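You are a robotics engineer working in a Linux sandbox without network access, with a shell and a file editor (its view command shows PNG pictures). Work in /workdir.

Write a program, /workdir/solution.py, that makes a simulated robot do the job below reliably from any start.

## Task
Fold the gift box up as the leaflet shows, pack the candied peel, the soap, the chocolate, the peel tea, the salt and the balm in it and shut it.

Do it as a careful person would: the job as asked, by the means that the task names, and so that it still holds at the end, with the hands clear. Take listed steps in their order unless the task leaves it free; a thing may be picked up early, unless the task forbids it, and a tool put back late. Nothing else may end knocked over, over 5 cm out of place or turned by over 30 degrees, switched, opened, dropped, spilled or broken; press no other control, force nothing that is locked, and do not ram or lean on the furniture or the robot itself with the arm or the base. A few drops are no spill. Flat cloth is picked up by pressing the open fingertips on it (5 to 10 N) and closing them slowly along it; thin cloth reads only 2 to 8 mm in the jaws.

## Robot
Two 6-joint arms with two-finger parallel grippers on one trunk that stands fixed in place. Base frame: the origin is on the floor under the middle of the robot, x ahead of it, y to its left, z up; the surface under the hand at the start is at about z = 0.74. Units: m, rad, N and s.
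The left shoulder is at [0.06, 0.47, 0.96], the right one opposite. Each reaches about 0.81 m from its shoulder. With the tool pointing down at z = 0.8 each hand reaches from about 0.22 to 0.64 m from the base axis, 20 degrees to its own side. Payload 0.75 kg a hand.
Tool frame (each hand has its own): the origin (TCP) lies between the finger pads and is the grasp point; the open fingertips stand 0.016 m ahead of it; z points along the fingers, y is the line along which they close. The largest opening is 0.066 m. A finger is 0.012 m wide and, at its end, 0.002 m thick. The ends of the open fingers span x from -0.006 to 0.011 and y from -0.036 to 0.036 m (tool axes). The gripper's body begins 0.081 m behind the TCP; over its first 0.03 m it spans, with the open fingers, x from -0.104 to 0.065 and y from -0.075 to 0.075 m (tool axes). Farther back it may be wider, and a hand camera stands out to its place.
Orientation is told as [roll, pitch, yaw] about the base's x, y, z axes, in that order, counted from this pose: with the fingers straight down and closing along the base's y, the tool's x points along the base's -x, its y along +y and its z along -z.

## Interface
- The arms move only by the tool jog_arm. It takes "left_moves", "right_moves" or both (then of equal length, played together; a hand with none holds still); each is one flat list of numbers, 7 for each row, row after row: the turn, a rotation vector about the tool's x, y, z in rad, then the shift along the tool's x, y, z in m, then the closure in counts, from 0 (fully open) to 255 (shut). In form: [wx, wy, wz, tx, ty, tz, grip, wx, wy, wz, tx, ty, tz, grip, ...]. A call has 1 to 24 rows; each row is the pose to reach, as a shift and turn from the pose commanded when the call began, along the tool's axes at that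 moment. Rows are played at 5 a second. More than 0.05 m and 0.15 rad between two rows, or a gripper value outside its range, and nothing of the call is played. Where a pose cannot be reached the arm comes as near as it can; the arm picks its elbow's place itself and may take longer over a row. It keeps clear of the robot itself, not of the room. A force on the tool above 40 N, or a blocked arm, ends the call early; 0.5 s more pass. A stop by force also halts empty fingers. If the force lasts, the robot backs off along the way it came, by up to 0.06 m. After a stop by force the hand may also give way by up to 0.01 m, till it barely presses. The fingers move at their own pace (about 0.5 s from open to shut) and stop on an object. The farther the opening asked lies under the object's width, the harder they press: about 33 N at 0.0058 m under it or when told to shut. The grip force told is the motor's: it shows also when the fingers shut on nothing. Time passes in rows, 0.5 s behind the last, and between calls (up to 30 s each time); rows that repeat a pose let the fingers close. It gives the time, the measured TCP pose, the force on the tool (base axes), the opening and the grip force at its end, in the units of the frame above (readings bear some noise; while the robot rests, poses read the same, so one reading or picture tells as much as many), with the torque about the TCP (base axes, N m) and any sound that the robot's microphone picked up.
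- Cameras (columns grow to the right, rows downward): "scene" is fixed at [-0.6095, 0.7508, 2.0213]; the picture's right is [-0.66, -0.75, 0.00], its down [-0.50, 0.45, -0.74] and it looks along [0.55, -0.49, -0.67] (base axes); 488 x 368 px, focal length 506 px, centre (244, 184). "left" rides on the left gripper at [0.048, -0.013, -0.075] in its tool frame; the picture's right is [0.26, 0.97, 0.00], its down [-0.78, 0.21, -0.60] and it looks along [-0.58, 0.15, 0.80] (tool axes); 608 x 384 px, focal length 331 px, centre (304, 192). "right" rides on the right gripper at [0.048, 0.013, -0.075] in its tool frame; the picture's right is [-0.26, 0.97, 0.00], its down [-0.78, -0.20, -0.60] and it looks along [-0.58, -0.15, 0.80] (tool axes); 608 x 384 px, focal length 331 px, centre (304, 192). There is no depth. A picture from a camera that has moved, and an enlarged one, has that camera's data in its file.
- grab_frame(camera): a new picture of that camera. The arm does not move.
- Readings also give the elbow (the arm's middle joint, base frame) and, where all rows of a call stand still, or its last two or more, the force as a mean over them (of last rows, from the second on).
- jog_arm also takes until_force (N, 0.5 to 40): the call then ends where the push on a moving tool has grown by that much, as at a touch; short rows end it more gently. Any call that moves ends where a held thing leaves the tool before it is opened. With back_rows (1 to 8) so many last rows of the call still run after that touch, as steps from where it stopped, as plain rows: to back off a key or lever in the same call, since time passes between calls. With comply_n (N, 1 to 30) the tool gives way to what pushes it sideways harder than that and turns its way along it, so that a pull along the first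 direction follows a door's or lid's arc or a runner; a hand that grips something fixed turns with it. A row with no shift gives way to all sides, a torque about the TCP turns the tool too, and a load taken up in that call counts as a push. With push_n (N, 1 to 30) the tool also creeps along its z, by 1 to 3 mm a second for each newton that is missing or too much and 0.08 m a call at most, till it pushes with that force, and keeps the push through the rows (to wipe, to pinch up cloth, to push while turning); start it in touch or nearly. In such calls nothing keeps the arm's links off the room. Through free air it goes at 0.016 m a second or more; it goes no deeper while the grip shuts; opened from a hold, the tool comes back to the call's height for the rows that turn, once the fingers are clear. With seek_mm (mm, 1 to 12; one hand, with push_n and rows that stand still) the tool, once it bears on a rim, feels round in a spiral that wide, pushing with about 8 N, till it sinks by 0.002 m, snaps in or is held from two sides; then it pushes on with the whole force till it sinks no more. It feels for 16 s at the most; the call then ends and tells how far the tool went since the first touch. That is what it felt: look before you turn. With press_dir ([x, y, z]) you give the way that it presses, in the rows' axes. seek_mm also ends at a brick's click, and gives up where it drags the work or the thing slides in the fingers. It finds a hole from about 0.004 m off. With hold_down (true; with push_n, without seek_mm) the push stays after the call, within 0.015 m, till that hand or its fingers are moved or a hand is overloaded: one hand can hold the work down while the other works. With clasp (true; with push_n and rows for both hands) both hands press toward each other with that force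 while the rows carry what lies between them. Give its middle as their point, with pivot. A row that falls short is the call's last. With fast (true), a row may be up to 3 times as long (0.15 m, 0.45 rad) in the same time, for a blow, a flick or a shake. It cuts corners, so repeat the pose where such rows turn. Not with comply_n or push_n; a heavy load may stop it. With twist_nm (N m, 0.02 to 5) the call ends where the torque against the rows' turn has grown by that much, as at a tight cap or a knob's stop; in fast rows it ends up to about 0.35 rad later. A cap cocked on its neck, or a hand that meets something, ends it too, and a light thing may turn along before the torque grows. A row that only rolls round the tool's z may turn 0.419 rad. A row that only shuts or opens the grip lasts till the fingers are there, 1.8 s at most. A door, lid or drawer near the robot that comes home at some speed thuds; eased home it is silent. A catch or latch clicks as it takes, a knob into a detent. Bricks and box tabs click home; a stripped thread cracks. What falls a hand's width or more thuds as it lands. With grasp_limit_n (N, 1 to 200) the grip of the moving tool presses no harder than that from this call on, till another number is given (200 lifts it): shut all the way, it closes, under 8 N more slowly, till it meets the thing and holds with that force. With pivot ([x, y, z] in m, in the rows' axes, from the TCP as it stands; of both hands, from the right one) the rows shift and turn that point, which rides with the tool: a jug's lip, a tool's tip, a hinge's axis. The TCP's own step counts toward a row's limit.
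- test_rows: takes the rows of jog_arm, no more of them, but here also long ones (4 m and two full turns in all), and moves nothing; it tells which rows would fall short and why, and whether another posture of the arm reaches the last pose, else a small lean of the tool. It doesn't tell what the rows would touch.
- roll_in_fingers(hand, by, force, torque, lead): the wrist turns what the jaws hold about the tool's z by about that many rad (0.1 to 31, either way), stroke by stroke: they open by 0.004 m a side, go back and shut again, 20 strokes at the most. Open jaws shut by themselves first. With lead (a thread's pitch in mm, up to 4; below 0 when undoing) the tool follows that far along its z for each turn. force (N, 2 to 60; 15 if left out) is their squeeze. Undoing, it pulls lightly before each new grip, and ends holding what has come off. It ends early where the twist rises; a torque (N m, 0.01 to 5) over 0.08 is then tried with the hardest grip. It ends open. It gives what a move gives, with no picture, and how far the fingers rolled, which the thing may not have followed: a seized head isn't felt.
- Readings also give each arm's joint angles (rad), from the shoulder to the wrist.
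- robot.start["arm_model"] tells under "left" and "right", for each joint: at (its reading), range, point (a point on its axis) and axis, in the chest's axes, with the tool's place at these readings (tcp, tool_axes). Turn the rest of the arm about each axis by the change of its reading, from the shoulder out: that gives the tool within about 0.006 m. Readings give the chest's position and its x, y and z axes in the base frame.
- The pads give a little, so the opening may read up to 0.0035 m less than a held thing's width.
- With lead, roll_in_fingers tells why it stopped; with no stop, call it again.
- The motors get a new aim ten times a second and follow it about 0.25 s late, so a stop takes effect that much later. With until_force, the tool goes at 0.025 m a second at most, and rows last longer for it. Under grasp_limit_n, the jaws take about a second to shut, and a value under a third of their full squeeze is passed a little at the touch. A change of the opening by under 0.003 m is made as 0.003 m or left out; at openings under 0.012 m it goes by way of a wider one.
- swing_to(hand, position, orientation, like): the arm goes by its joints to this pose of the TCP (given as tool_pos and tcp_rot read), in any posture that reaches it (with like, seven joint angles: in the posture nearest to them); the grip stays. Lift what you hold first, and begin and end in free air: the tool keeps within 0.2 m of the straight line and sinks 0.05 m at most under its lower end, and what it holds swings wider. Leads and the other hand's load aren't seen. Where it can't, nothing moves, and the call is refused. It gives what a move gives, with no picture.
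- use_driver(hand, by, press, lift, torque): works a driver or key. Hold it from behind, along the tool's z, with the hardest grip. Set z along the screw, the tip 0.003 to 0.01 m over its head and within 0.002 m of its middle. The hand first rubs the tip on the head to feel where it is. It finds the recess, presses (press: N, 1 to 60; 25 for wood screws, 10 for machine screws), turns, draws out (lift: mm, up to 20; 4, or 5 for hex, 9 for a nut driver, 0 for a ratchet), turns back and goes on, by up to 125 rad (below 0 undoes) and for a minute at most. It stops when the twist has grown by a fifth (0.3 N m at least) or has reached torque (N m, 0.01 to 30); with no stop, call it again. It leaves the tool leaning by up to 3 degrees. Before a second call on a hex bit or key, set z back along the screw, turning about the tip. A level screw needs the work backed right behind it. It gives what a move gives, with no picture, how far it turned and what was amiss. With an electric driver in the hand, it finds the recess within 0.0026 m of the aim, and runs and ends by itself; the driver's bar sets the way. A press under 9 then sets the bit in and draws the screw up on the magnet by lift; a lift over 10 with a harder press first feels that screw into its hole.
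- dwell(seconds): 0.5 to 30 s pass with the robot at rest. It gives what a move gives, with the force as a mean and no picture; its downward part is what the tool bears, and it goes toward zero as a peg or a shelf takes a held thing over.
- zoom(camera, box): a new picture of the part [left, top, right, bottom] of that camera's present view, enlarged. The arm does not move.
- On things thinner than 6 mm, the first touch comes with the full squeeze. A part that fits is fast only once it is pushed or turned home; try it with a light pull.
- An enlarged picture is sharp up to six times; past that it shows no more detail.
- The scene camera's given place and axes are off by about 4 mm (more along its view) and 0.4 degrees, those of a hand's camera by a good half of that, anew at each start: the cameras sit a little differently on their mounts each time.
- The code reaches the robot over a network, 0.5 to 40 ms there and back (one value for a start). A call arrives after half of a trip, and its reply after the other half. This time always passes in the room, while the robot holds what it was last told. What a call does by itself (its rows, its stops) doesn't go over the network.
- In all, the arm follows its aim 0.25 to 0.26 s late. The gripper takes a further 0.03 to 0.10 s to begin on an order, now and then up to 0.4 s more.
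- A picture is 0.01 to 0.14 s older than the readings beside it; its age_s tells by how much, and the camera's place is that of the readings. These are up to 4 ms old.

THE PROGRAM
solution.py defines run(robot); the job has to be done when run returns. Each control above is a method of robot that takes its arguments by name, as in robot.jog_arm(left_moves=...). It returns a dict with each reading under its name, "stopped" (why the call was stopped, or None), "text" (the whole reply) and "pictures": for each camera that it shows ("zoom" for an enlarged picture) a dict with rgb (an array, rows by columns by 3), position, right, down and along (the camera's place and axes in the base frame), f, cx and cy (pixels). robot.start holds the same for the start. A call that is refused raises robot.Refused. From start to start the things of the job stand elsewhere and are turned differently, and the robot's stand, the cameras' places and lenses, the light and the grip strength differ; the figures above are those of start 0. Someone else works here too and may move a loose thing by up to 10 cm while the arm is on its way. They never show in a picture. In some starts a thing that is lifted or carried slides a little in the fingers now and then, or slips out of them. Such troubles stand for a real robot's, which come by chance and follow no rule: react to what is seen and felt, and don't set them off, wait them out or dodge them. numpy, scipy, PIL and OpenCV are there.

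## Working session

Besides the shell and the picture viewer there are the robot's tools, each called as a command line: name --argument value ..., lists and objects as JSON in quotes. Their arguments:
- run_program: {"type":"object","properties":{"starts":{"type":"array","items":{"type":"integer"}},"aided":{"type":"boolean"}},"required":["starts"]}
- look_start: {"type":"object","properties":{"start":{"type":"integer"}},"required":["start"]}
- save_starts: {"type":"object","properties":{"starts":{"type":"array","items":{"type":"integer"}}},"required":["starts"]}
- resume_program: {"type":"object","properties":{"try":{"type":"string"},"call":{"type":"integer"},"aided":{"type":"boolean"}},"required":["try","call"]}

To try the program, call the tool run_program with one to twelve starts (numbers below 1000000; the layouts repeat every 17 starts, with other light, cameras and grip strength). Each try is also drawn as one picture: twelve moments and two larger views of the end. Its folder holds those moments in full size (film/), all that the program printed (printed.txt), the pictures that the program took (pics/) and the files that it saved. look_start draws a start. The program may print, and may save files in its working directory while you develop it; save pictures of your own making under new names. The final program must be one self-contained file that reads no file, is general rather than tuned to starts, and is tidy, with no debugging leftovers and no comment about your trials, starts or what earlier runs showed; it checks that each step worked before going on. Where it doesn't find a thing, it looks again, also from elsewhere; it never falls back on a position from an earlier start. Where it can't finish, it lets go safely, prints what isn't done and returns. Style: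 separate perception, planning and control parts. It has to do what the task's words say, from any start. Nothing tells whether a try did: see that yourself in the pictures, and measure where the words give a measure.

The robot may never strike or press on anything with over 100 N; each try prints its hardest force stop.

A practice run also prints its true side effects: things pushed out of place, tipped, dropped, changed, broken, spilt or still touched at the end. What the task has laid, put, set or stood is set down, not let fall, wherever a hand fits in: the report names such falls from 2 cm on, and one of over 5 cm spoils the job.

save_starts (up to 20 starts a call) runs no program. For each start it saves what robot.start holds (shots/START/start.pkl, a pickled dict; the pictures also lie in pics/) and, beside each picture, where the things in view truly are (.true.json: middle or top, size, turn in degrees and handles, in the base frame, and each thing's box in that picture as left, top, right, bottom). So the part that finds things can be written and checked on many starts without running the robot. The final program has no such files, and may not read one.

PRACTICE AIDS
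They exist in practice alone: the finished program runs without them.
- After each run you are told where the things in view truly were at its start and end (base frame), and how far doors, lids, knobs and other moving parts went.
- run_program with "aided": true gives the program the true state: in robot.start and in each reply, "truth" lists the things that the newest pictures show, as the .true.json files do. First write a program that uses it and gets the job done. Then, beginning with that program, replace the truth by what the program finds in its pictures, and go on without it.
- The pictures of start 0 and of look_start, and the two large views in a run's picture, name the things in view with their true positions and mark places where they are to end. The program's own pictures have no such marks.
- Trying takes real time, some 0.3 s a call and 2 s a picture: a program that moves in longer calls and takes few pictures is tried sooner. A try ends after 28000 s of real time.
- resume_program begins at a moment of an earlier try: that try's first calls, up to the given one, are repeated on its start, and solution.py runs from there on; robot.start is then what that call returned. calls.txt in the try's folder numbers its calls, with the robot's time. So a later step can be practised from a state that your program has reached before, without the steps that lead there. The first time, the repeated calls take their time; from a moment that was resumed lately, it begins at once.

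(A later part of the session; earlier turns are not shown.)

```bash
cd /workdir && cat src/b_perception.py
```

```text
# ======================================================================
# Perception
# ======================================================================

CARD_TINT = 0.38


def camera_pose(picture):
    u, _, v = np.linalg.svd(np.column_stack([picture["right"], picture["down"], picture["along"]]))
    return pose(u @ v, picture["position"])


def sample(image, uv):
    grid = uv.reshape(-1, 1, 2) if uv.ndim == 2 else uv
    grid = grid.astype(np.float32)
    return cv2.remap(image, grid[..., 0], grid[..., 1], cv2.INTER_LINEAR).reshape(uv.shape[:-1] + image.shape[2:])


def in_front(points, near=0.01):
    """The part of a polygon (camera frame) that lies before the camera."""
    kept = []
    for a, b in zip(points, np.roll(points, -1, 0)):
        if a[2] >= near:
            kept.append(a)
        if (a[2] >= near) != (b[2] >= near):
            kept.append(a + (b - a) * (near - a[2]) / (b[2] - a[2]))
    return np.array(kept)


class View:
    """A picture from a hand's camera, with the arm's state at that time."""

    def __init__(self, picture, hand, told_mount, width, errors, cast=0.0):
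        self.rgb, self.f = picture["rgb"], picture["f"]
        self.centre = vec(picture["cx"] - 0.5, picture["cy"] - 0.5)
        self.shape = self.rgb.shape[:2]
        self.hand, self.told_mount, self.width = hand, told_mount, width
        self.read = camera_pose(picture) @ inverse(told_mount)
        self.q = joints_for(hand, self.read)
        self.camera = self.camera_by(errors)
        self.balance(cast)
        self.hidden = np.zeros(self.shape, np.float32)
        for hull in finger_hulls(width):
            self.hide(apply(inverse(errors.mount(told_mount)), hull), 8 if errors.values.any() else 20)

    def balance(self, cast):
        """Works out by how much red outweighs blue, as a difference and as a ratio, without the camera's cast."""
        soft = cv2.GaussianBlur(self.rgb.astype(np.float32), (0, 0), 0.7)
        red, blue = soft[..., 0], soft[..., 2] * np.float32(np.exp(cast))
        self.cast, self.warmth, self.tint = cast, red - blue, np.log((red + 12) / (blue + 12))

    @property
    def evidence(self):
        """+1 where card is seen, -1 where something else is, 0 where the robot hides it."""
        return (np.where(self.tint > 0.6 * CARD_TINT, 1, -1) * (1 - self.hidden)).astype(np.float32)

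    def camera_by(self, errors):
        return errors.tool(self.q, self.read) @ errors.mount(self.told_mount)

    def pixels(self, Q):
        """Pixels of points given in the camera's frame."""
        return self.centre + self.f * Q[..., :2] / np.maximum(Q[..., 2:], 1e-3)

    def project(self, P):
        return self.pixels(apply(inverse(self.camera), P))

    def hide(self, Q, margin, near=0.006):
        """Marks what the convex body with the corners Q (camera frame) covers."""
        front, back = Q[Q[:, 2] >= near], Q[Q[:, 2] < near]
        if len(front) == 0:
            return
        if len(back):
            t = (near - front[:, None, 2]) / (back[None, :, 2] - front[:, None, 2])
            front = np.vstack([front, (front[:, None] + t[..., None] * (back[None] - front[:, None])).reshape(-1, 3)])
        hull = cv2.convexHull(np.clip(self.pixels(front), -2e4, 2e4).astype(np.int32))
        cv2.fillConvexPoly(self.hidden, hull, 1.0)
        cv2.polylines(self.hidden, [hull], True, 1.0, 2 * margin)

    def card_edges(self, uv, outward, reach, hidden=None):
        """How far along `outward` the card ends, near each pixel uv, and where such an end was found."""
        k = 3
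        steps = np.arange(-reach - k, reach + k + 1.0)
        line = uv[:, None] + steps[None, :, None] * outward[:, None]
        warmth, tint = sample(self.warmth, line), sample(self.tint, line)
        lost = sample(1 - (self.hidden if hidden is None else hidden), line) < 0.99

        def at(offset):
            return slice(k + offset, len(steps) - k + offset)

        drop = warmth[:, at(-1)] - warmth[:, at(1)] + 0.5 * (warmth[:, at(-2)] - warmth[:, at(2)])
        fits = ((tint[:, at(-3)] > 0.55 * CARD_TINT) & (tint[:, at(-3)] - tint[:, at(3)] > 0.15)
                & ~lost[:, at(-3)] & ~lost[:, at(3)])
        score = np.where(fits, drop, 0) * np.exp(-0.5 * (steps[at(0)] / (0.9 * reach)) ** 2)
        i, j = np.arange(len(uv)), np.clip(score.argmax(1), 1, score.shape[1] - 2)
        a, b, c = drop[i, j - 1], drop[i, j], drop[i, j + 1]
        offset = steps[at(0)][j] + np.clip(0.5 * (a - c) / np.minimum(a - 2 * b + c, -1e-3), -1, 1)
        visible = ~lost[:, len(steps) // 2]
        return offset, (score[i, j] > 8) & visible, visible


def colour_cast(views):
    """A camera's colour cast, from views of the table with the card on it."""
    spots = np.array([(x, y, TABLE) for x in np.arange(0.28, 0.58, 0.005) for y in np.arange(-0.3, 0.5, 0.005)])
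    tints = []
    for view in views:
        uv = view.project(spots)
        tints += list(sample(view.tint, uv)[sample(1 - view.hidden, uv) > 0.99] + view.cast)
    tints = np.array(tints)
    return np.median(tints[tints >= np.percentile(tints, (10, 90)).mean()]) - CARD_TINT


def _rim_points(step=0.004):
    rows = []
    for index, name in enumerate(NAMES):
        for a, b in zip(OUTLINES[name], np.roll(OUTLINES[name], -1, 0)):
            n = int(np.linalg.norm(b - a) / step)
            rows += [[index, *(a + (k + 0.5) / n * (b - a)), *unit(b - a)] for k in range(n)]
    rows = np.array(rows)
    return rows[:, 0].astype(int), rows[:, 1:4], rows[:, 4:]


def _carried_by(name):
    return [] if name is None else [name] + _carried_by(PANELS[name][0])


RIM_PANEL, RIM_POINT, RIM_WAY = _rim_points()
MOVES = np.array([[crease in _carried_by(name) for crease in NAMES] for name in NAMES])


def box_mask(view, box, camera=None):
    to_camera = inverse(view.camera if camera is None else camera)
    mask = np.zeros(view.shape, np.uint8)
    for name, frame in box.frames().items():
        Q = in_front(apply(to_camera @ frame, OUTLINES[name]))
        if len(Q) > 2:
            cv2.fillPoly(mask, [np.round(np.clip(view.pixels(Q), -3e4, 3e4) * 16).astype(np.int32)], 1, 8, 4)
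    return mask.astype(np.float32)


def silhouette(view, box, camera):
    """Points on the box's outline as seen: their panels, places (camera frame) and outward ways (picture)."""
    frames = box.frames()
    T = np.array([inverse(camera) @ frames[name] for name in NAMES])[RIM_PANEL]
    Q = np.einsum("nij,nj->ni", T[:, :3, :3], RIM_POINT) + T[:, :3, 3]
    uv = view.pixels(Q)
    along = view.pixels(Q + 1e-3 * np.einsum("nij,nj->ni", T[:, :3, :3], RIM_WAY)) - uv
    outward = along[:, ::-1] * [1, -1] / (np.linalg.norm(along, axis=1, keepdims=True) + 1e-9)
    mask = box_mask(view, box, camera)
    step = sample(mask, uv - 3 * outward) - sample(mask, uv + 3 * outward)
    outward *= np.sign(step)[:, None]
    keep = ((abs(step) > 0.8) & (Q[:, 2] > 0.03) & (sample(mask, uv + 6 * outward) < 0.2)
            & np.all((uv > 5) & (uv < vec(*view.shape[::-1]) - 6), axis=1))
    face = T[:, :3, 2]
    Q = Q + face * np.sign(((view.pixels(Q + 1e-3 * face) - uv) * outward).sum(1))[:, None] * CARD / 2
    return RIM_PANEL[keep], Q[keep], outward[keep]


def pixel_rates(view, Q, outward):
    """Pixels moved outward for each metre that the points Q move (camera frame)."""
    return np.column_stack([outward, -(outward * Q[:, :2]).sum(1) / Q[:, 2]]) * view.f / Q[:, 2:]


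def robust_step(J, offsets, prior, pull, reach):
    """Least squares that lets go of strays; gives the step, its information and the residuals."""
    x = np.zeros(J.shape[1])
    for scale in (1.0, 0.5, 0.25, 0.25, 0.25, 0.25):
        weight = 1 / (1 + ((offsets - J @ x) / (scale * reach)) ** 2) / (reach / 3) ** 2
        information = (J * weight[:, None]).T @ J
        x = np.linalg.solve(information + prior, (J * weight[:, None]).T @ offsets + prior @ pull)
    return x, information, offsets - J @ x


def fit_camera(view, box, camera, reaches=(40, 40, 30, 20, 14, 10, 6, 4, 3, 3)):
    """The camera's pose by the box's outline, its information, and the share of the outline that agrees."""
    prior = np.diag([1 / 0.02 ** 2] * 3 + [1 / 0.004 ** 2] * 3)
    for reach in reaches:
        _, Q, outward = silhouette(view, box, camera)
        if len(Q) < 20:
            return None
        offsets, found, visible = view.card_edges(view.pixels(Q), outward, reach)
        if found.sum() < 20:
            return None
        rates = pixel_rates(view, Q[found], outward[found])
        J = -np.hstack([np.cross(Q[found], rates), rates])
        x, information, rest = robust_step(J, offsets[found], prior, np.zeros(6), reach)
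        camera = camera @ twist(x)
    return camera, information, (abs(rest) < 1).sum() / max(visible.sum(), 60)


def fit_box(views, box, doubt, slack=0.01, reaches=(30, 20, 14, 10, 6, 4, 3, 3)):
    """The box as the views show it, and the share of each panel's outline that agrees.

    `doubt` tells for some creases by how many degrees they may be off; `slack` does so for the place, in m.
    """
    spread = np.r_[slack, slack, slack * 6, [rad(doubt.get(name, 0.5)) for name in NAMES[1:]],
                   np.tile([0.002] * 3 + [0.0006] * 3, len(views))]
    first = np.r_[box.place, list(box.angles.values()), np.zeros(6 * len(views))]
    x, n = first.copy(), 2 + len(NAMES)
    for reach in reaches:
        creases = [Crease(box, name) for name in NAMES[1:]]
        blocks, offsets, panels, shown = [], [], [], []
        for k, view in enumerate(views):
            camera = view.camera @ twist(x[n + 6 * k:n + 6 * k + 6])
            panel, Q, outward = silhouette(view, box, camera)
            if len(Q) == 0:
                continue
            offset, found, visible = view.card_edges(view.pixels(Q), outward, reach)
            shown.append(panel[visible])
            panel, Q = panel[found], Q[found]
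            rates = pixel_rates(view, Q, outward[found])
            P, ways = apply(camera, Q), rates @ camera[:3, :3].T
            J = np.zeros((len(Q), len(x)))
            J[:, :2] = ways[:, :2]
            J[:, 2] = (np.cross(UP, P - box.point(0, 0)) * ways).sum(1)
            for c, crease in enumerate(creases):
                J[:, 3 + c] = (np.cross(crease.axis, P - crease.hinge) * ways).sum(1) * MOVES[panel, c + 1]
            J[:, n + 6 * k:n + 6 * k + 6] = -np.hstack([np.cross(Q, rates), rates])
            blocks.append(J), offsets.append(offset[found]), panels.append(panel)
        if sum(map(len, blocks)) < 20:
            return box, Agreement(np.zeros(0, int), np.zeros(0, int))
        step, _, rest = robust_step(np.vstack(blocks), np.concatenate(offsets), np.diag(4 / spread ** 2), first - x,
                                    reach)
        x += step
        box = Box(x[:3], dict(zip(NAMES[1:], x[3:n])))
    return box, Agreement(np.concatenate(shown), np.concatenate(panels)[abs(rest) < 1.5])


class Agreement:
    """For each panel, how many points of its outline should be seen, and how many were."""

    def __init__(self, shown, found):
        self.shown, self.found = (np.bincount(panels, minlength=len(NAMES)) for panels in (shown, found))

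    def share(self, *names):
        picks = [NAMES.index(name) for name in names or NAMES]
        return self.found[picks].sum() / max(self.shown[picks].sum(), 10 if names else 40)


def search_box(view, box, count=5):
    """Likely places of the box, anywhere near: its shadow from the camera is matched with the card seen."""
    cell, low, half, found = 0.005, vec(-0.2, -0.6), 76, []
    grid = low + cell * np.stack(np.mgrid[:250, :260], -1)
    Q = apply(inverse(view.camera), np.concatenate([grid, np.full(grid.shape[:2] + (1,), TABLE)], -1))
    evidence = sample(view.evidence, view.pixels(Q)) * (Q[..., 2] > 0.02)
    eye = view.camera[:3, 3]
    for yaw in np.arange(-np.pi, np.pi, rad(5)):
        shape = np.zeros((2 * half + 1,) * 2, np.float32)
        for name, frame in Box([*box.place[:2], yaw], box.angles).frames().items():
            P = apply(frame, OUTLINES[name])
            P = eye + (P - eye) * (eye[2] - TABLE) / np.maximum(eye[2] - P[:, 2:], 0.03)
            corners = (P[:, :2] - box.place[:2])[:, ::-1] / cell + half
            cv2.fillPoly(shape, [np.round(corners * 16).astype(np.int32)], 1.0, 8, 4)
        score = cv2.matchTemplate(evidence, shape, cv2.TM_CCORR)
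        at = np.unravel_index(score.argmax(), score.shape)
        found.append((score.max(), Box([*(low + cell * (np.array(at) + half)), yaw], box.angles)))
    return [box for _, box in sorted(found, key=lambda item: -item[0])[:count]]


def search_fold(view, box, name, degrees):
    """The box with that crease at the one of these angles that covers the card seen best."""
    evidence = view.evidence
    return max((box.folded({name: rad(a)}) for a in degrees), key=lambda box: (box_mask(view, box) * evidence).sum())


def follow_box(view, box, names=(), firm=()):
    """The box as it is now, given how it was thought to be, the creases last worked on and those that cannot move."""
    doubt = {crease: 4 for crease, angle in box.angles.items() if abs(angle) > rad(8)} | dict.fromkeys(firm, 0.01)

    def fitted(box, slack):
        if not names:
            return fit_box([view], box, doubt, slack)
        box = fit_box([view], box, doubt | dict.fromkeys(names, 15), slack, (30, 20, 12, 6))[0]
        guesses = [box]
        for name in names:
            guesses.append(search_fold(view, guesses[-1], name, range(-45 if "ear" in name else 0, 125, 3)))
        fits = [fit_box([view], guess, doubt | dict.fromkeys(names, 10), 0.004, (12, 8, 6, 4, 3, 3))
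                for guess in (guesses[0], guesses[-1])]
        return max(fits, key=lambda fit: fit[1].found.sum() - 0.5 * fit[1].shown.sum())

    fits = [fitted(box, 0.01)]
    if fits[0][1].share() < 0.85:
        fits += [fitted(guess, 0.015) for guess in search_box(view, box)]
    return max(fits, key=lambda fit: fit[1].share())


def find_gifts(view, middle, half):
    """The gifts within `half` of a point, standing at its height, by their names."""
    cell, top = 0.001, middle[2] + GIFT_HEIGHT
    steps = np.arange(-half - 0.04, half + 0.04, cell)
    points = np.stack(np.broadcast_arrays(middle[0] + steps[None], middle[1] + steps[:, None], top), -1)
    uv = view.project(points)
    rgb, seen = sample(view.rgb.astype(np.float32), uv), sample(1 - view.hidden, uv) > 0.99
    white = cv2.GaussianBlur(rgb.min(2) * seen, (0, 0), 0.7)
    white = cv2.morphologyEx(white, cv2.MORPH_CLOSE, cv2.getStructuringElement(cv2.MORPH_ELLIPSE, (7, 7)))
    brightest = cv2.dilate(white, np.ones((21, 21), np.uint8))
    bands = [(white > share * brightest).astype(np.uint8) for share in (0.6, 0.7, 0.8, 0.9)]
    found = []
    for outline in (o for band in bands for o in cv2.findContours(band, cv2.RETR_LIST, cv2.CHAIN_APPROX_NONE)[0]):
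        m = cv2.moments(cv2.convexHull(outline))
        if not 550 < m["m00"] < 1300:
            continue
        centre = vec(m["m10"], m["m01"]) / m["m00"]
        along = np.linalg.eigh([[m["mu20"], m["mu11"]], [m["mu11"], m["mu02"]]])[1][:, 1]
        axes = np.array([along, [-along[1], along[0]]])
        length, width = np.ptp((outline[:, 0] - centre) @ axes.T, axis=0) + 1

        def colour(xs, ys):
            return sample(rgb, centre + np.array([(x, y) for x in xs for y in ys], float) @ axes)

        paper = np.percentile(colour(range(-18, 19, 3), range(-7, 8, 2)), 75, axis=0) + 1
        flanks = [np.median(colour((-13, -11, -9, -7, 7, 9, 11, 13), side * vec(13, 14.5, 16)), axis=0) / paper
                  for side in (1, -1)]
        hues, tints, shades = cv2.cvtColor(np.float32([flanks]), cv2.COLOR_RGB2HSV)[0].T
        if tints.min() < 0.2 or not 14 < width < 26:
            continue
        for name, kind in GIFTS.items():
            misfit = np.r_[np.degrees(wrap(rad(hues - kind.hue))) / (15 if kind.hue < 90 else 30),
                           (shades - kind.shade) / 0.25, (length * cell - kind.length) / 0.003]
            foot = middle + [*(steps[0] + centre * cell), 0]
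            found.append((misfit @ misfit, Gift(name, foot, vec(*along, 0))))
    gifts = {}
    for misfit, gift in sorted(found, key=lambda item: item[0]):
        if misfit < 9 and gift.name not in gifts and all(apart(gift.foot, g.foot) > 0.02 for g in gifts.values()):
            gifts[gift.name] = gift
    return gifts


def finger_edges():
    """Points and ways along the fingers' outline as their own camera sees it, and a point within."""
    y, rows = OPEN / 2, []
    lines = (((0.0008, y, 0.016), (0.0074, y, 0.016), 8),
             ((-0.0014, y + 0.0002, 0.014), (-0.0149, y + 0.0038, -0.024), 16),
             ((0.0095, y + 0.0041, 0.013), (0.0152, y + 0.015, -0.014), 16))
    for side in (vec(1, 1, 1), vec(1, -1, 1)):
        for a, b, n in lines:
            a, b = side * a, side * b
            rows += [[a + t * (b - a), unit(b - a), side * (0.002, y + 0.004, -0.002)] for t in np.linspace(0, 1, n)]
    return np.moveaxis(np.array(rows), 1, 0)


def find_fingertips(views):
    """The camera's mount as told, the middle between the open fingertips as that camera sees it, and how surely."""
    to_camera = inverse(views[0].told_mount)
    points, ways, within = finger_edges()
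    shift, nothing = np.zeros(3), np.zeros(views[0].shape, np.float32)
    for reach in (30, 30, 18, 10, 5, 3, 3):
        Q = apply(to_camera, points) + shift
        uv = views[0].pixels(Q)
        along = views[0].pixels(Q + 1e-3 * ways @ to_camera[:3, :3].T) - uv
        inward = along[:, ::-1] * [1, -1] / np.linalg.norm(along, axis=1, keepdims=True)
        inward *= np.sign(((views[0].pixels(apply(to_camera, within) + shift) - uv) * inward).sum(1))[:, None]
        seen = [view.card_edges(uv, inward, reach, nothing) for view in views]
        J = np.vstack([pixel_rates(views[0], Q, inward)[found] for _, found, _ in seen])
        offsets = np.concatenate([offsets[found] for offsets, found, _ in seen])
        x, information, _ = robust_step(J, offsets, np.eye(3) / 0.003 ** 2, -shift, reach)
        shift += x
    return views[0].told_mount, apply(to_camera, TIP) + shift, information


def whitener(information, noise):
    """Weights for a measurement with that information and some further, independent noise."""
    n = len(information)
    covariance = np.linalg.inv(information + 1e-3 * np.eye(n)) + np.diag(np.square(noise))
    return np.linalg.cholesky(np.linalg.inv(covariance)).T


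def calibrate(sightings, fingertips):
    """The errors of both arms and the blank's place that best explain all sightings, and each one's misfit.

    A sighting is (view, camera pose in the blank's frame, its information, the blank's rough place).
    """
    n = len(ArmErrors.SPREAD)
    weights = [whitener(information / 4, [0.0015] * 3 + [0.0004] * 3) for _, _, information, _ in sightings]
    tip_weights = {hand: whitener(information / 4, [0.0002] * 3) for hand, (*_, information) in fingertips.items()}

    def unpack(x):
        return {hand: ArmErrors(hand, x[k * n:(k + 1) * n]) for k, hand in enumerate(HANDS)}, x[2 * n:]

    def misfit(x):
        errors, place = unpack(x)
        rows = [x[:2 * n] / np.tile(ArmErrors.SPREAD, 2)]
        for hand, (mount, tip, _) in fingertips.items():
            rows.append(tip_weights[hand] @ (apply(inverse(errors[hand].mount(mount)), TIP) - tip))
        for (view, camera, _, _), weight in zip(sightings, weights):
            seen = Box(place).frame @ camera
            rows.append(weight @ twist_of(inverse(seen) @ view.camera_by(errors[view.hand])))
        return np.concatenate(rows)

    x = np.r_[np.zeros(2 * n), np.median([place for *_, place in sightings], axis=0)]
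    x = least_squares(misfit, x, x_scale=0.01, max_nfev=15).x
    x = least_squares(misfit, x, x_scale=0.01, loss="soft_l1", f_scale=2.0, max_nfev=15).x
    rest = np.sqrt((misfit(x)[-6 * len(sightings):].reshape(-1, 6) ** 2).mean(1))
    return (*unpack(x), rest)


def sight_blank(view, guesses):
    """The best sighting of the flat blank from those guesses at it and at the camera's pose, if one agrees."""
    fits = [(*fit, box) for box, camera in guesses if (fit := fit_camera(view, box, camera))]
    camera, information, share, box = max(fits, key=lambda fit: fit[2], default=(None, None, 0, None))
    return (view, inverse(box.frame) @ camera, information, box.place) if share > 0.8 else None


def likely_cameras(view, box, errors, count=3):
    """The camera's poses by such errors of the arm, near the given ones, as put the box best on the card seen."""
    evidence, spread = view.evidence, ArmErrors.SPREAD
    draws = errors.values + spread * np.random.default_rng(0).normal(size=(120, len(spread)))
    cameras = [view.camera_by(ArmErrors(view.hand, values)) for values in draws]
    return sorted(cameras, key=lambda camera: -(box_mask(view, box, camera) * evidence).sum())[:count]


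def calibrate_on_blank(views):
    """The arms' errors and the flat blank's place from views of it, or None where they don't agree."""
    fingertips = {hand: find_fingertips([view for view in views if view.hand == hand]) for hand in HANDS}
    sightings = [sight_blank(view, [(box, view.camera) for box in search_box(view, Box(FOLDING_PLACE), 4)])
                 for view in views]
    for k in range(4):
        sightings = [found for found in sightings if found]
        if not sightings:
            return None
        errors, place, rest = calibrate(sightings, fingertips)
        while rest.max() > 2.5 and len(sightings) > 1:
            del sightings[rest.argmax()]
            errors, place, rest = calibrate(sightings, fingertips)
        box, count = Box(place), min(sum(view.hand == hand for view, *_ in sightings) for hand in HANDS)
        if k > 0 and count >= 8 - k:
            return errors, box
        sightings = [sight_blank(view, [(box, view.camera_by(errors[view.hand]))])
                     or sight_blank(view, [(box, camera) for camera in likely_cameras(view, box, errors[view.hand])])
                     for view in views]
    return None
```

```bash
cd /workdir && cat src/c_control.py
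```

```text
# ======================================================================
# Control
# ======================================================================

ROW_SHIFT, ROW_TURN, ROW_SPIN, ROWS_A_CALL = 0.045, 0.14, 0.2, 24
SAG_RATE = vec(0, 0.0223, 0.028, 0.11, 0.085, 0)
DRAG = vec(0.0038, 0.0133, 0.009, 0.0028, 0.0026, 0.006)
REVERSAL = 0.003
Q_EASY_LOW = vec(-2.5, -1.5, 0.7, -2.4, 0.3, -2.9)
Q_EASY_HIGH = vec(2.5, 1.12, 2.9, 2.4, 2.05, 2.9)
STIFFNESS = vec(85, 240, 215, 52, 80, 10)


def read_pose(reply, hand):
    R = Rotation.from_euler("xyz", reply[hand + "_tcp_rot"]).as_matrix() @ DOWN_POSE
    return pose(R, reply[hand + "_tool_pos"])


def counts(width):
    return float(np.clip(255 * (1 - width / OPEN), 0, 255))


def sag(hand, q):
    """How far the joints give under the arm's weight."""
    elbow, wrist, tool = chain(hand, q)
    load = joint_loads(hand, q, apply(tool, [0, 0, -0.11]), -UP)
    load[:3] += joint_loads(hand, q, (elbow + wrist) / 2, -0.9 * UP)[:3]
    load[:2] += joint_loads(hand, q, (elbow + SHOULDER[hand]) / 2, -0.8 * UP)[:2]
    return SAG_RATE * load


def rows_between(hand, A, B):
    """How many rows the way between two poses takes; near its dead centre the wrist turns fast and needs more."""
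    step, trail = twist_of(inverse(A) @ B), [joints_for(hand, blend(A, B, t)) for t in np.linspace(0, 1, 5)]
    spin = 4 * abs(wrap(np.diff([q[3] for q in trail if q is not None]))).max(initial=0)
    return int(max(np.linalg.norm(step[:3]) / ROW_TURN, np.linalg.norm(step[3:]) / ROW_SHIFT, spin / ROW_SPIN)) + 1


class Step:
    """A tool pose with an opening and a force to exert; what is left out stays as it was."""

    def __init__(self, tool=None, width=None, push=None):
        self.tool, self.width = tool, width
        self.push = None if push is None else np.zeros(3) + push

    def then(self, step):
        step = step if isinstance(step, Step) else Step(step)
        return Step(*(old if new is None else new for old, new in
                      zip((self.tool, self.width, self.push), (step.tool, step.width, step.push))))

    def toward(self, step, t):
        return Step(blend(self.tool, step.tool, t), (1 - t) * self.width + t * step.width,
                    (1 - t) * self.push + t * step.push)


class Arm:
    """One arm: its readings, its errors and what it was last told."""

    def __init__(self, hand, reply):
        self.hand = hand
        self.errors = ArmErrors(hand)
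        self.lift = self.cast = 0.0
        self.take(reply)
        self.told_mount = inverse(self.read) @ camera_pose(reply["pictures"][hand])
        self.grip = OPEN
        self.halted()
        self.give_up()

    def take(self, reply):
        self.read = read_pose(reply, self.hand)
        self.q = np.delete(reply[self.hand + "_joint angles"], 2)
        self.width = reply[self.hand + "_grip_width"]
        self.force = np.array(reply[self.hand + "_ft_force"])
        self.squeeze = reply[self.hand + "_gripper_force"]

    def halted(self):
        """At the start and after a stop the robot just holds the arm where it is."""
        self.ordered = forward(self.hand, self.q - sag(self.hand, self.q))
        self.adrift = True

    def give_up(self):
        """Drops what the arm was last meant to do."""
        self.wanted, self.aim = self.ordered, self.q.copy()
        self.heading, self.push = np.zeros(6), np.zeros(3)

    @property
    def tool(self):
        """Where the tool truly is."""
        return shifted(self.errors.tool(self.q, self.read), self.lift * UP)

    @property
    def goal(self):
        """Where the tool was last meant to be."""
        return shifted(self.errors.tool(self.aim, forward(self.hand, self.aim)), self.lift * UP)

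    def lowest(self, side=0):
        """The height of the lowest point of one finger (side +1 or -1) or of both."""
        return finger_points(self.tool, self.width, side)[:, 2].min()

    def hulls(self):
        """Convex parts that cover the hand and the forearm, in the room."""
        elbow, wrist, _ = chain(self.hand, self.q)
        joint = block([-0.035] * 3, [0.035] * 3)
        return [apply(self.tool, hull) for hull in hand_hulls(self.width)] + [np.vstack([elbow + joint, wrist + joint])]

    def joints(self, T):
        q = self.errors.joints(shifted(T, -self.lift * UP))
        if q is None or np.any(q < Q_LOW + 0.03) or np.any(q > Q_HIGH - 0.015):
            raise Missed(f"the {self.hand} hand cannot reach {np.round(T[:3, 3], 3)}")
        return q

    def at_ease(self, T):
        """Whether the arm takes that pose with room to spare."""
        q = self.errors.joints(T)
        return q is not None and np.all(q > Q_EASY_LOW) and np.all(q < Q_EASY_HIGH)

    def easiest(self, poses):
        """The first of the poses that the arm takes with room to spare."""
        for T in poses:
            if self.at_ease(T):
                return T
        raise Missed(f"the {self.hand} hand cannot reach its work")

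    def order_for(self, q, push):
        """The pose to order so that, in spite of sag and friction, the joints come to q and exert that push."""
        self.heading = np.clip(self.heading + (q - self.aim) / REVERSAL, -1, 1)
        self.aim, self.push = q, push
        give = joint_loads(self.hand, q, apply(forward(self.hand, q), TIP), push) / STIFFNESS
        self.wanted = forward(self.hand, q - sag(self.hand, q) + DRAG * self.heading + give)
        return self.wanted


class Body:
    """Moves the two arms along true poses."""

    def __init__(self, robot):
        self.robot = robot
        self.arms = {hand: Arm(hand, robot.start) for hand in HANDS}
        self.reply = robot.start
        self.clicks = 0

    def take(self, reply):
        self.reply = reply
        self.clicks += str(reply.get("heard")).count("click")
        for arm in self.arms.values():
            arm.take(reply)

    def swing(self, hand, q):
        arm = self.arms[hand]
        arm.heading[:] = 0
        order = arm.order_for(q, np.zeros(3))
        angles = Rotation.from_matrix(order[:3, :3] @ DOWN_POSE).as_euler("xyz")
        self.take(self.robot.swing_to(hand=hand, position=order[:3, 3].tolist(), orientation=angles.tolist(),
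                                      like=np.insert(q, 2, 0).tolist()))
        arm.ordered, arm.adrift = order, False

    def travel(self, hand, end, width=None):
        """Takes a hand through free air, by a straight way of its joints."""
        arm = self.arms[hand]
        start = arm.aim
        width = arm.grip if width is None else width
        trail = [forward(hand, start + t * (end - start)) for t in np.linspace(0, 1, 9)]
        gaps = np.array([twist_of(inverse(A) @ B) for A, B in zip(trail, trail[1:])])
        n = int(8 * max(np.linalg.norm(gaps[:, :3], axis=1).max() / 0.13,
                        np.linalg.norm(gaps[:, 3:], axis=1).max() / 0.04)) + 1
        step = Step(None, width, 0)
        return self.play({hand: [(start + (k + 1) / n * (end - start), step) for k in range(n)]})

    def limit_grip(self, hand, force):
        arm = self.arms[hand]
        self.take(self.robot.jog_arm(**{hand + "_moves": [0.0] * 6 + [counts(arm.grip)]}, grasp_limit_n=force))

    def wait(self, seconds):
        self.take(self.robot.dwell(seconds=seconds))

    def move(self, speed=0.15, **paths):
        """Takes each hand through its list of steps; two lists are played together."""
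        tracks = {}
        for hand, path in paths.items():
            arm = self.arms[hand]
            tracks[hand] = [Step(arm.goal, arm.grip, arm.push)]
            for step in path:
                tracks[hand].append(tracks[hand][-1].then(step))
        legs = max(map(len, tracks.values()))
        for track in tracks.values():
            track += [track[-1]] * (legs - len(track))
        shift = min(speed / 5, 0.03)
        plan = {hand: [] for hand in tracks}
        for k in range(1, legs):
            gaps = [twist_of(inverse(track[k - 1].tool) @ track[k].tool) for track in tracks.values()]
            n = int(max(max(np.linalg.norm(gap[3:]) / shift, np.linalg.norm(gap[:3]) / min(0.11, shift * 12))
                        for gap in gaps)) + 1
            for hand, track in tracks.items():
                steps = [track[k - 1].toward(track[k], (i + 1) / n) for i in range(n)]
                plan[hand] += [(self.arms[hand].joints(step.tool), step) for step in steps]
        return self.play(plan)

    def play(self, plan):
        """Plays the rows, and goes on where a held thing only left the fingers; tells whether all were played."""
        orders = {hand: [(self.arms[hand].order_for(q, step.push), step.width) for q, step in rows]
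                  for hand, rows in plan.items()}
        played = True
        while any(orders.values()):
            orders, call, done = self._within_limits(orders), {}, ROWS_A_CALL
            for hand, rows in orders.items():
                arm, rows = self.arms[hand], rows[:ROWS_A_CALL]
                back = inverse(arm.ordered)
                call[hand + "_moves"] = [float(v) for T, width in rows for v in (*twist_of(back @ T), counts(width))]
                arm.ordered, arm.grip = rows[-1]
            self.take(self.robot.jog_arm(**call))
            if not self.reply["stopped"]:
                if any("out of reach" in key for key in self.reply):
                    for hand in orders:
                        self.arms[hand].halted()
                        self.arms[hand].give_up()
                    return False
                orders = {hand: rows[done:] for hand, rows in orders.items()}
                continue
            for arm in self.arms.values():
                arm.halted()
            slip = re.search(r"row (\d+).*left the tool", self.reply["stopped"])
            if slip:
                orders = {hand: rows[max(int(slip[1]) - 1, 1):] or rows[-1:] for hand, rows in orders.items()}
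            else:
                for hand in orders:
                    self.arms[hand].give_up()
                orders, played = {}, False
            count = max([1, *map(len, orders.values())])
            orders = {hand: orders.get(hand, [(arm.wanted, arm.grip)] * count) for hand, arm in self.arms.items()}
        return played

    def _within_limits(self, orders):
        """Adds rows where the step between two is longer than the robot takes."""
        last = {hand: self.arms[hand].ordered for hand in orders}
        out = {hand: [] for hand in orders}
        for row in zip(*orders.values()):
            n = max(rows_between(hand, last[hand], T) for hand, (T, _) in zip(orders, row))
            for hand, (T, width) in zip(orders, row):
                out[hand] += [(blend(last[hand], T, (k + 1) / n), width) for k in range(n)]
                last[hand] = T
        return out

    def look(self, hand):
        """A picture from that hand's camera, once the arm has come to rest."""
        arm = self.arms[hand]
        self.take(self.robot.dwell(seconds=0.5))
        picture = self.robot.grab_frame(camera=hand)["pictures"][hand]
        view = View(picture, hand, arm.told_mount, arm.width, arm.errors, arm.cast)
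        for hull in self.arms[OTHER[hand]].hulls():
            view.hide(apply(inverse(view.camera), hull), 6)
        return view
```

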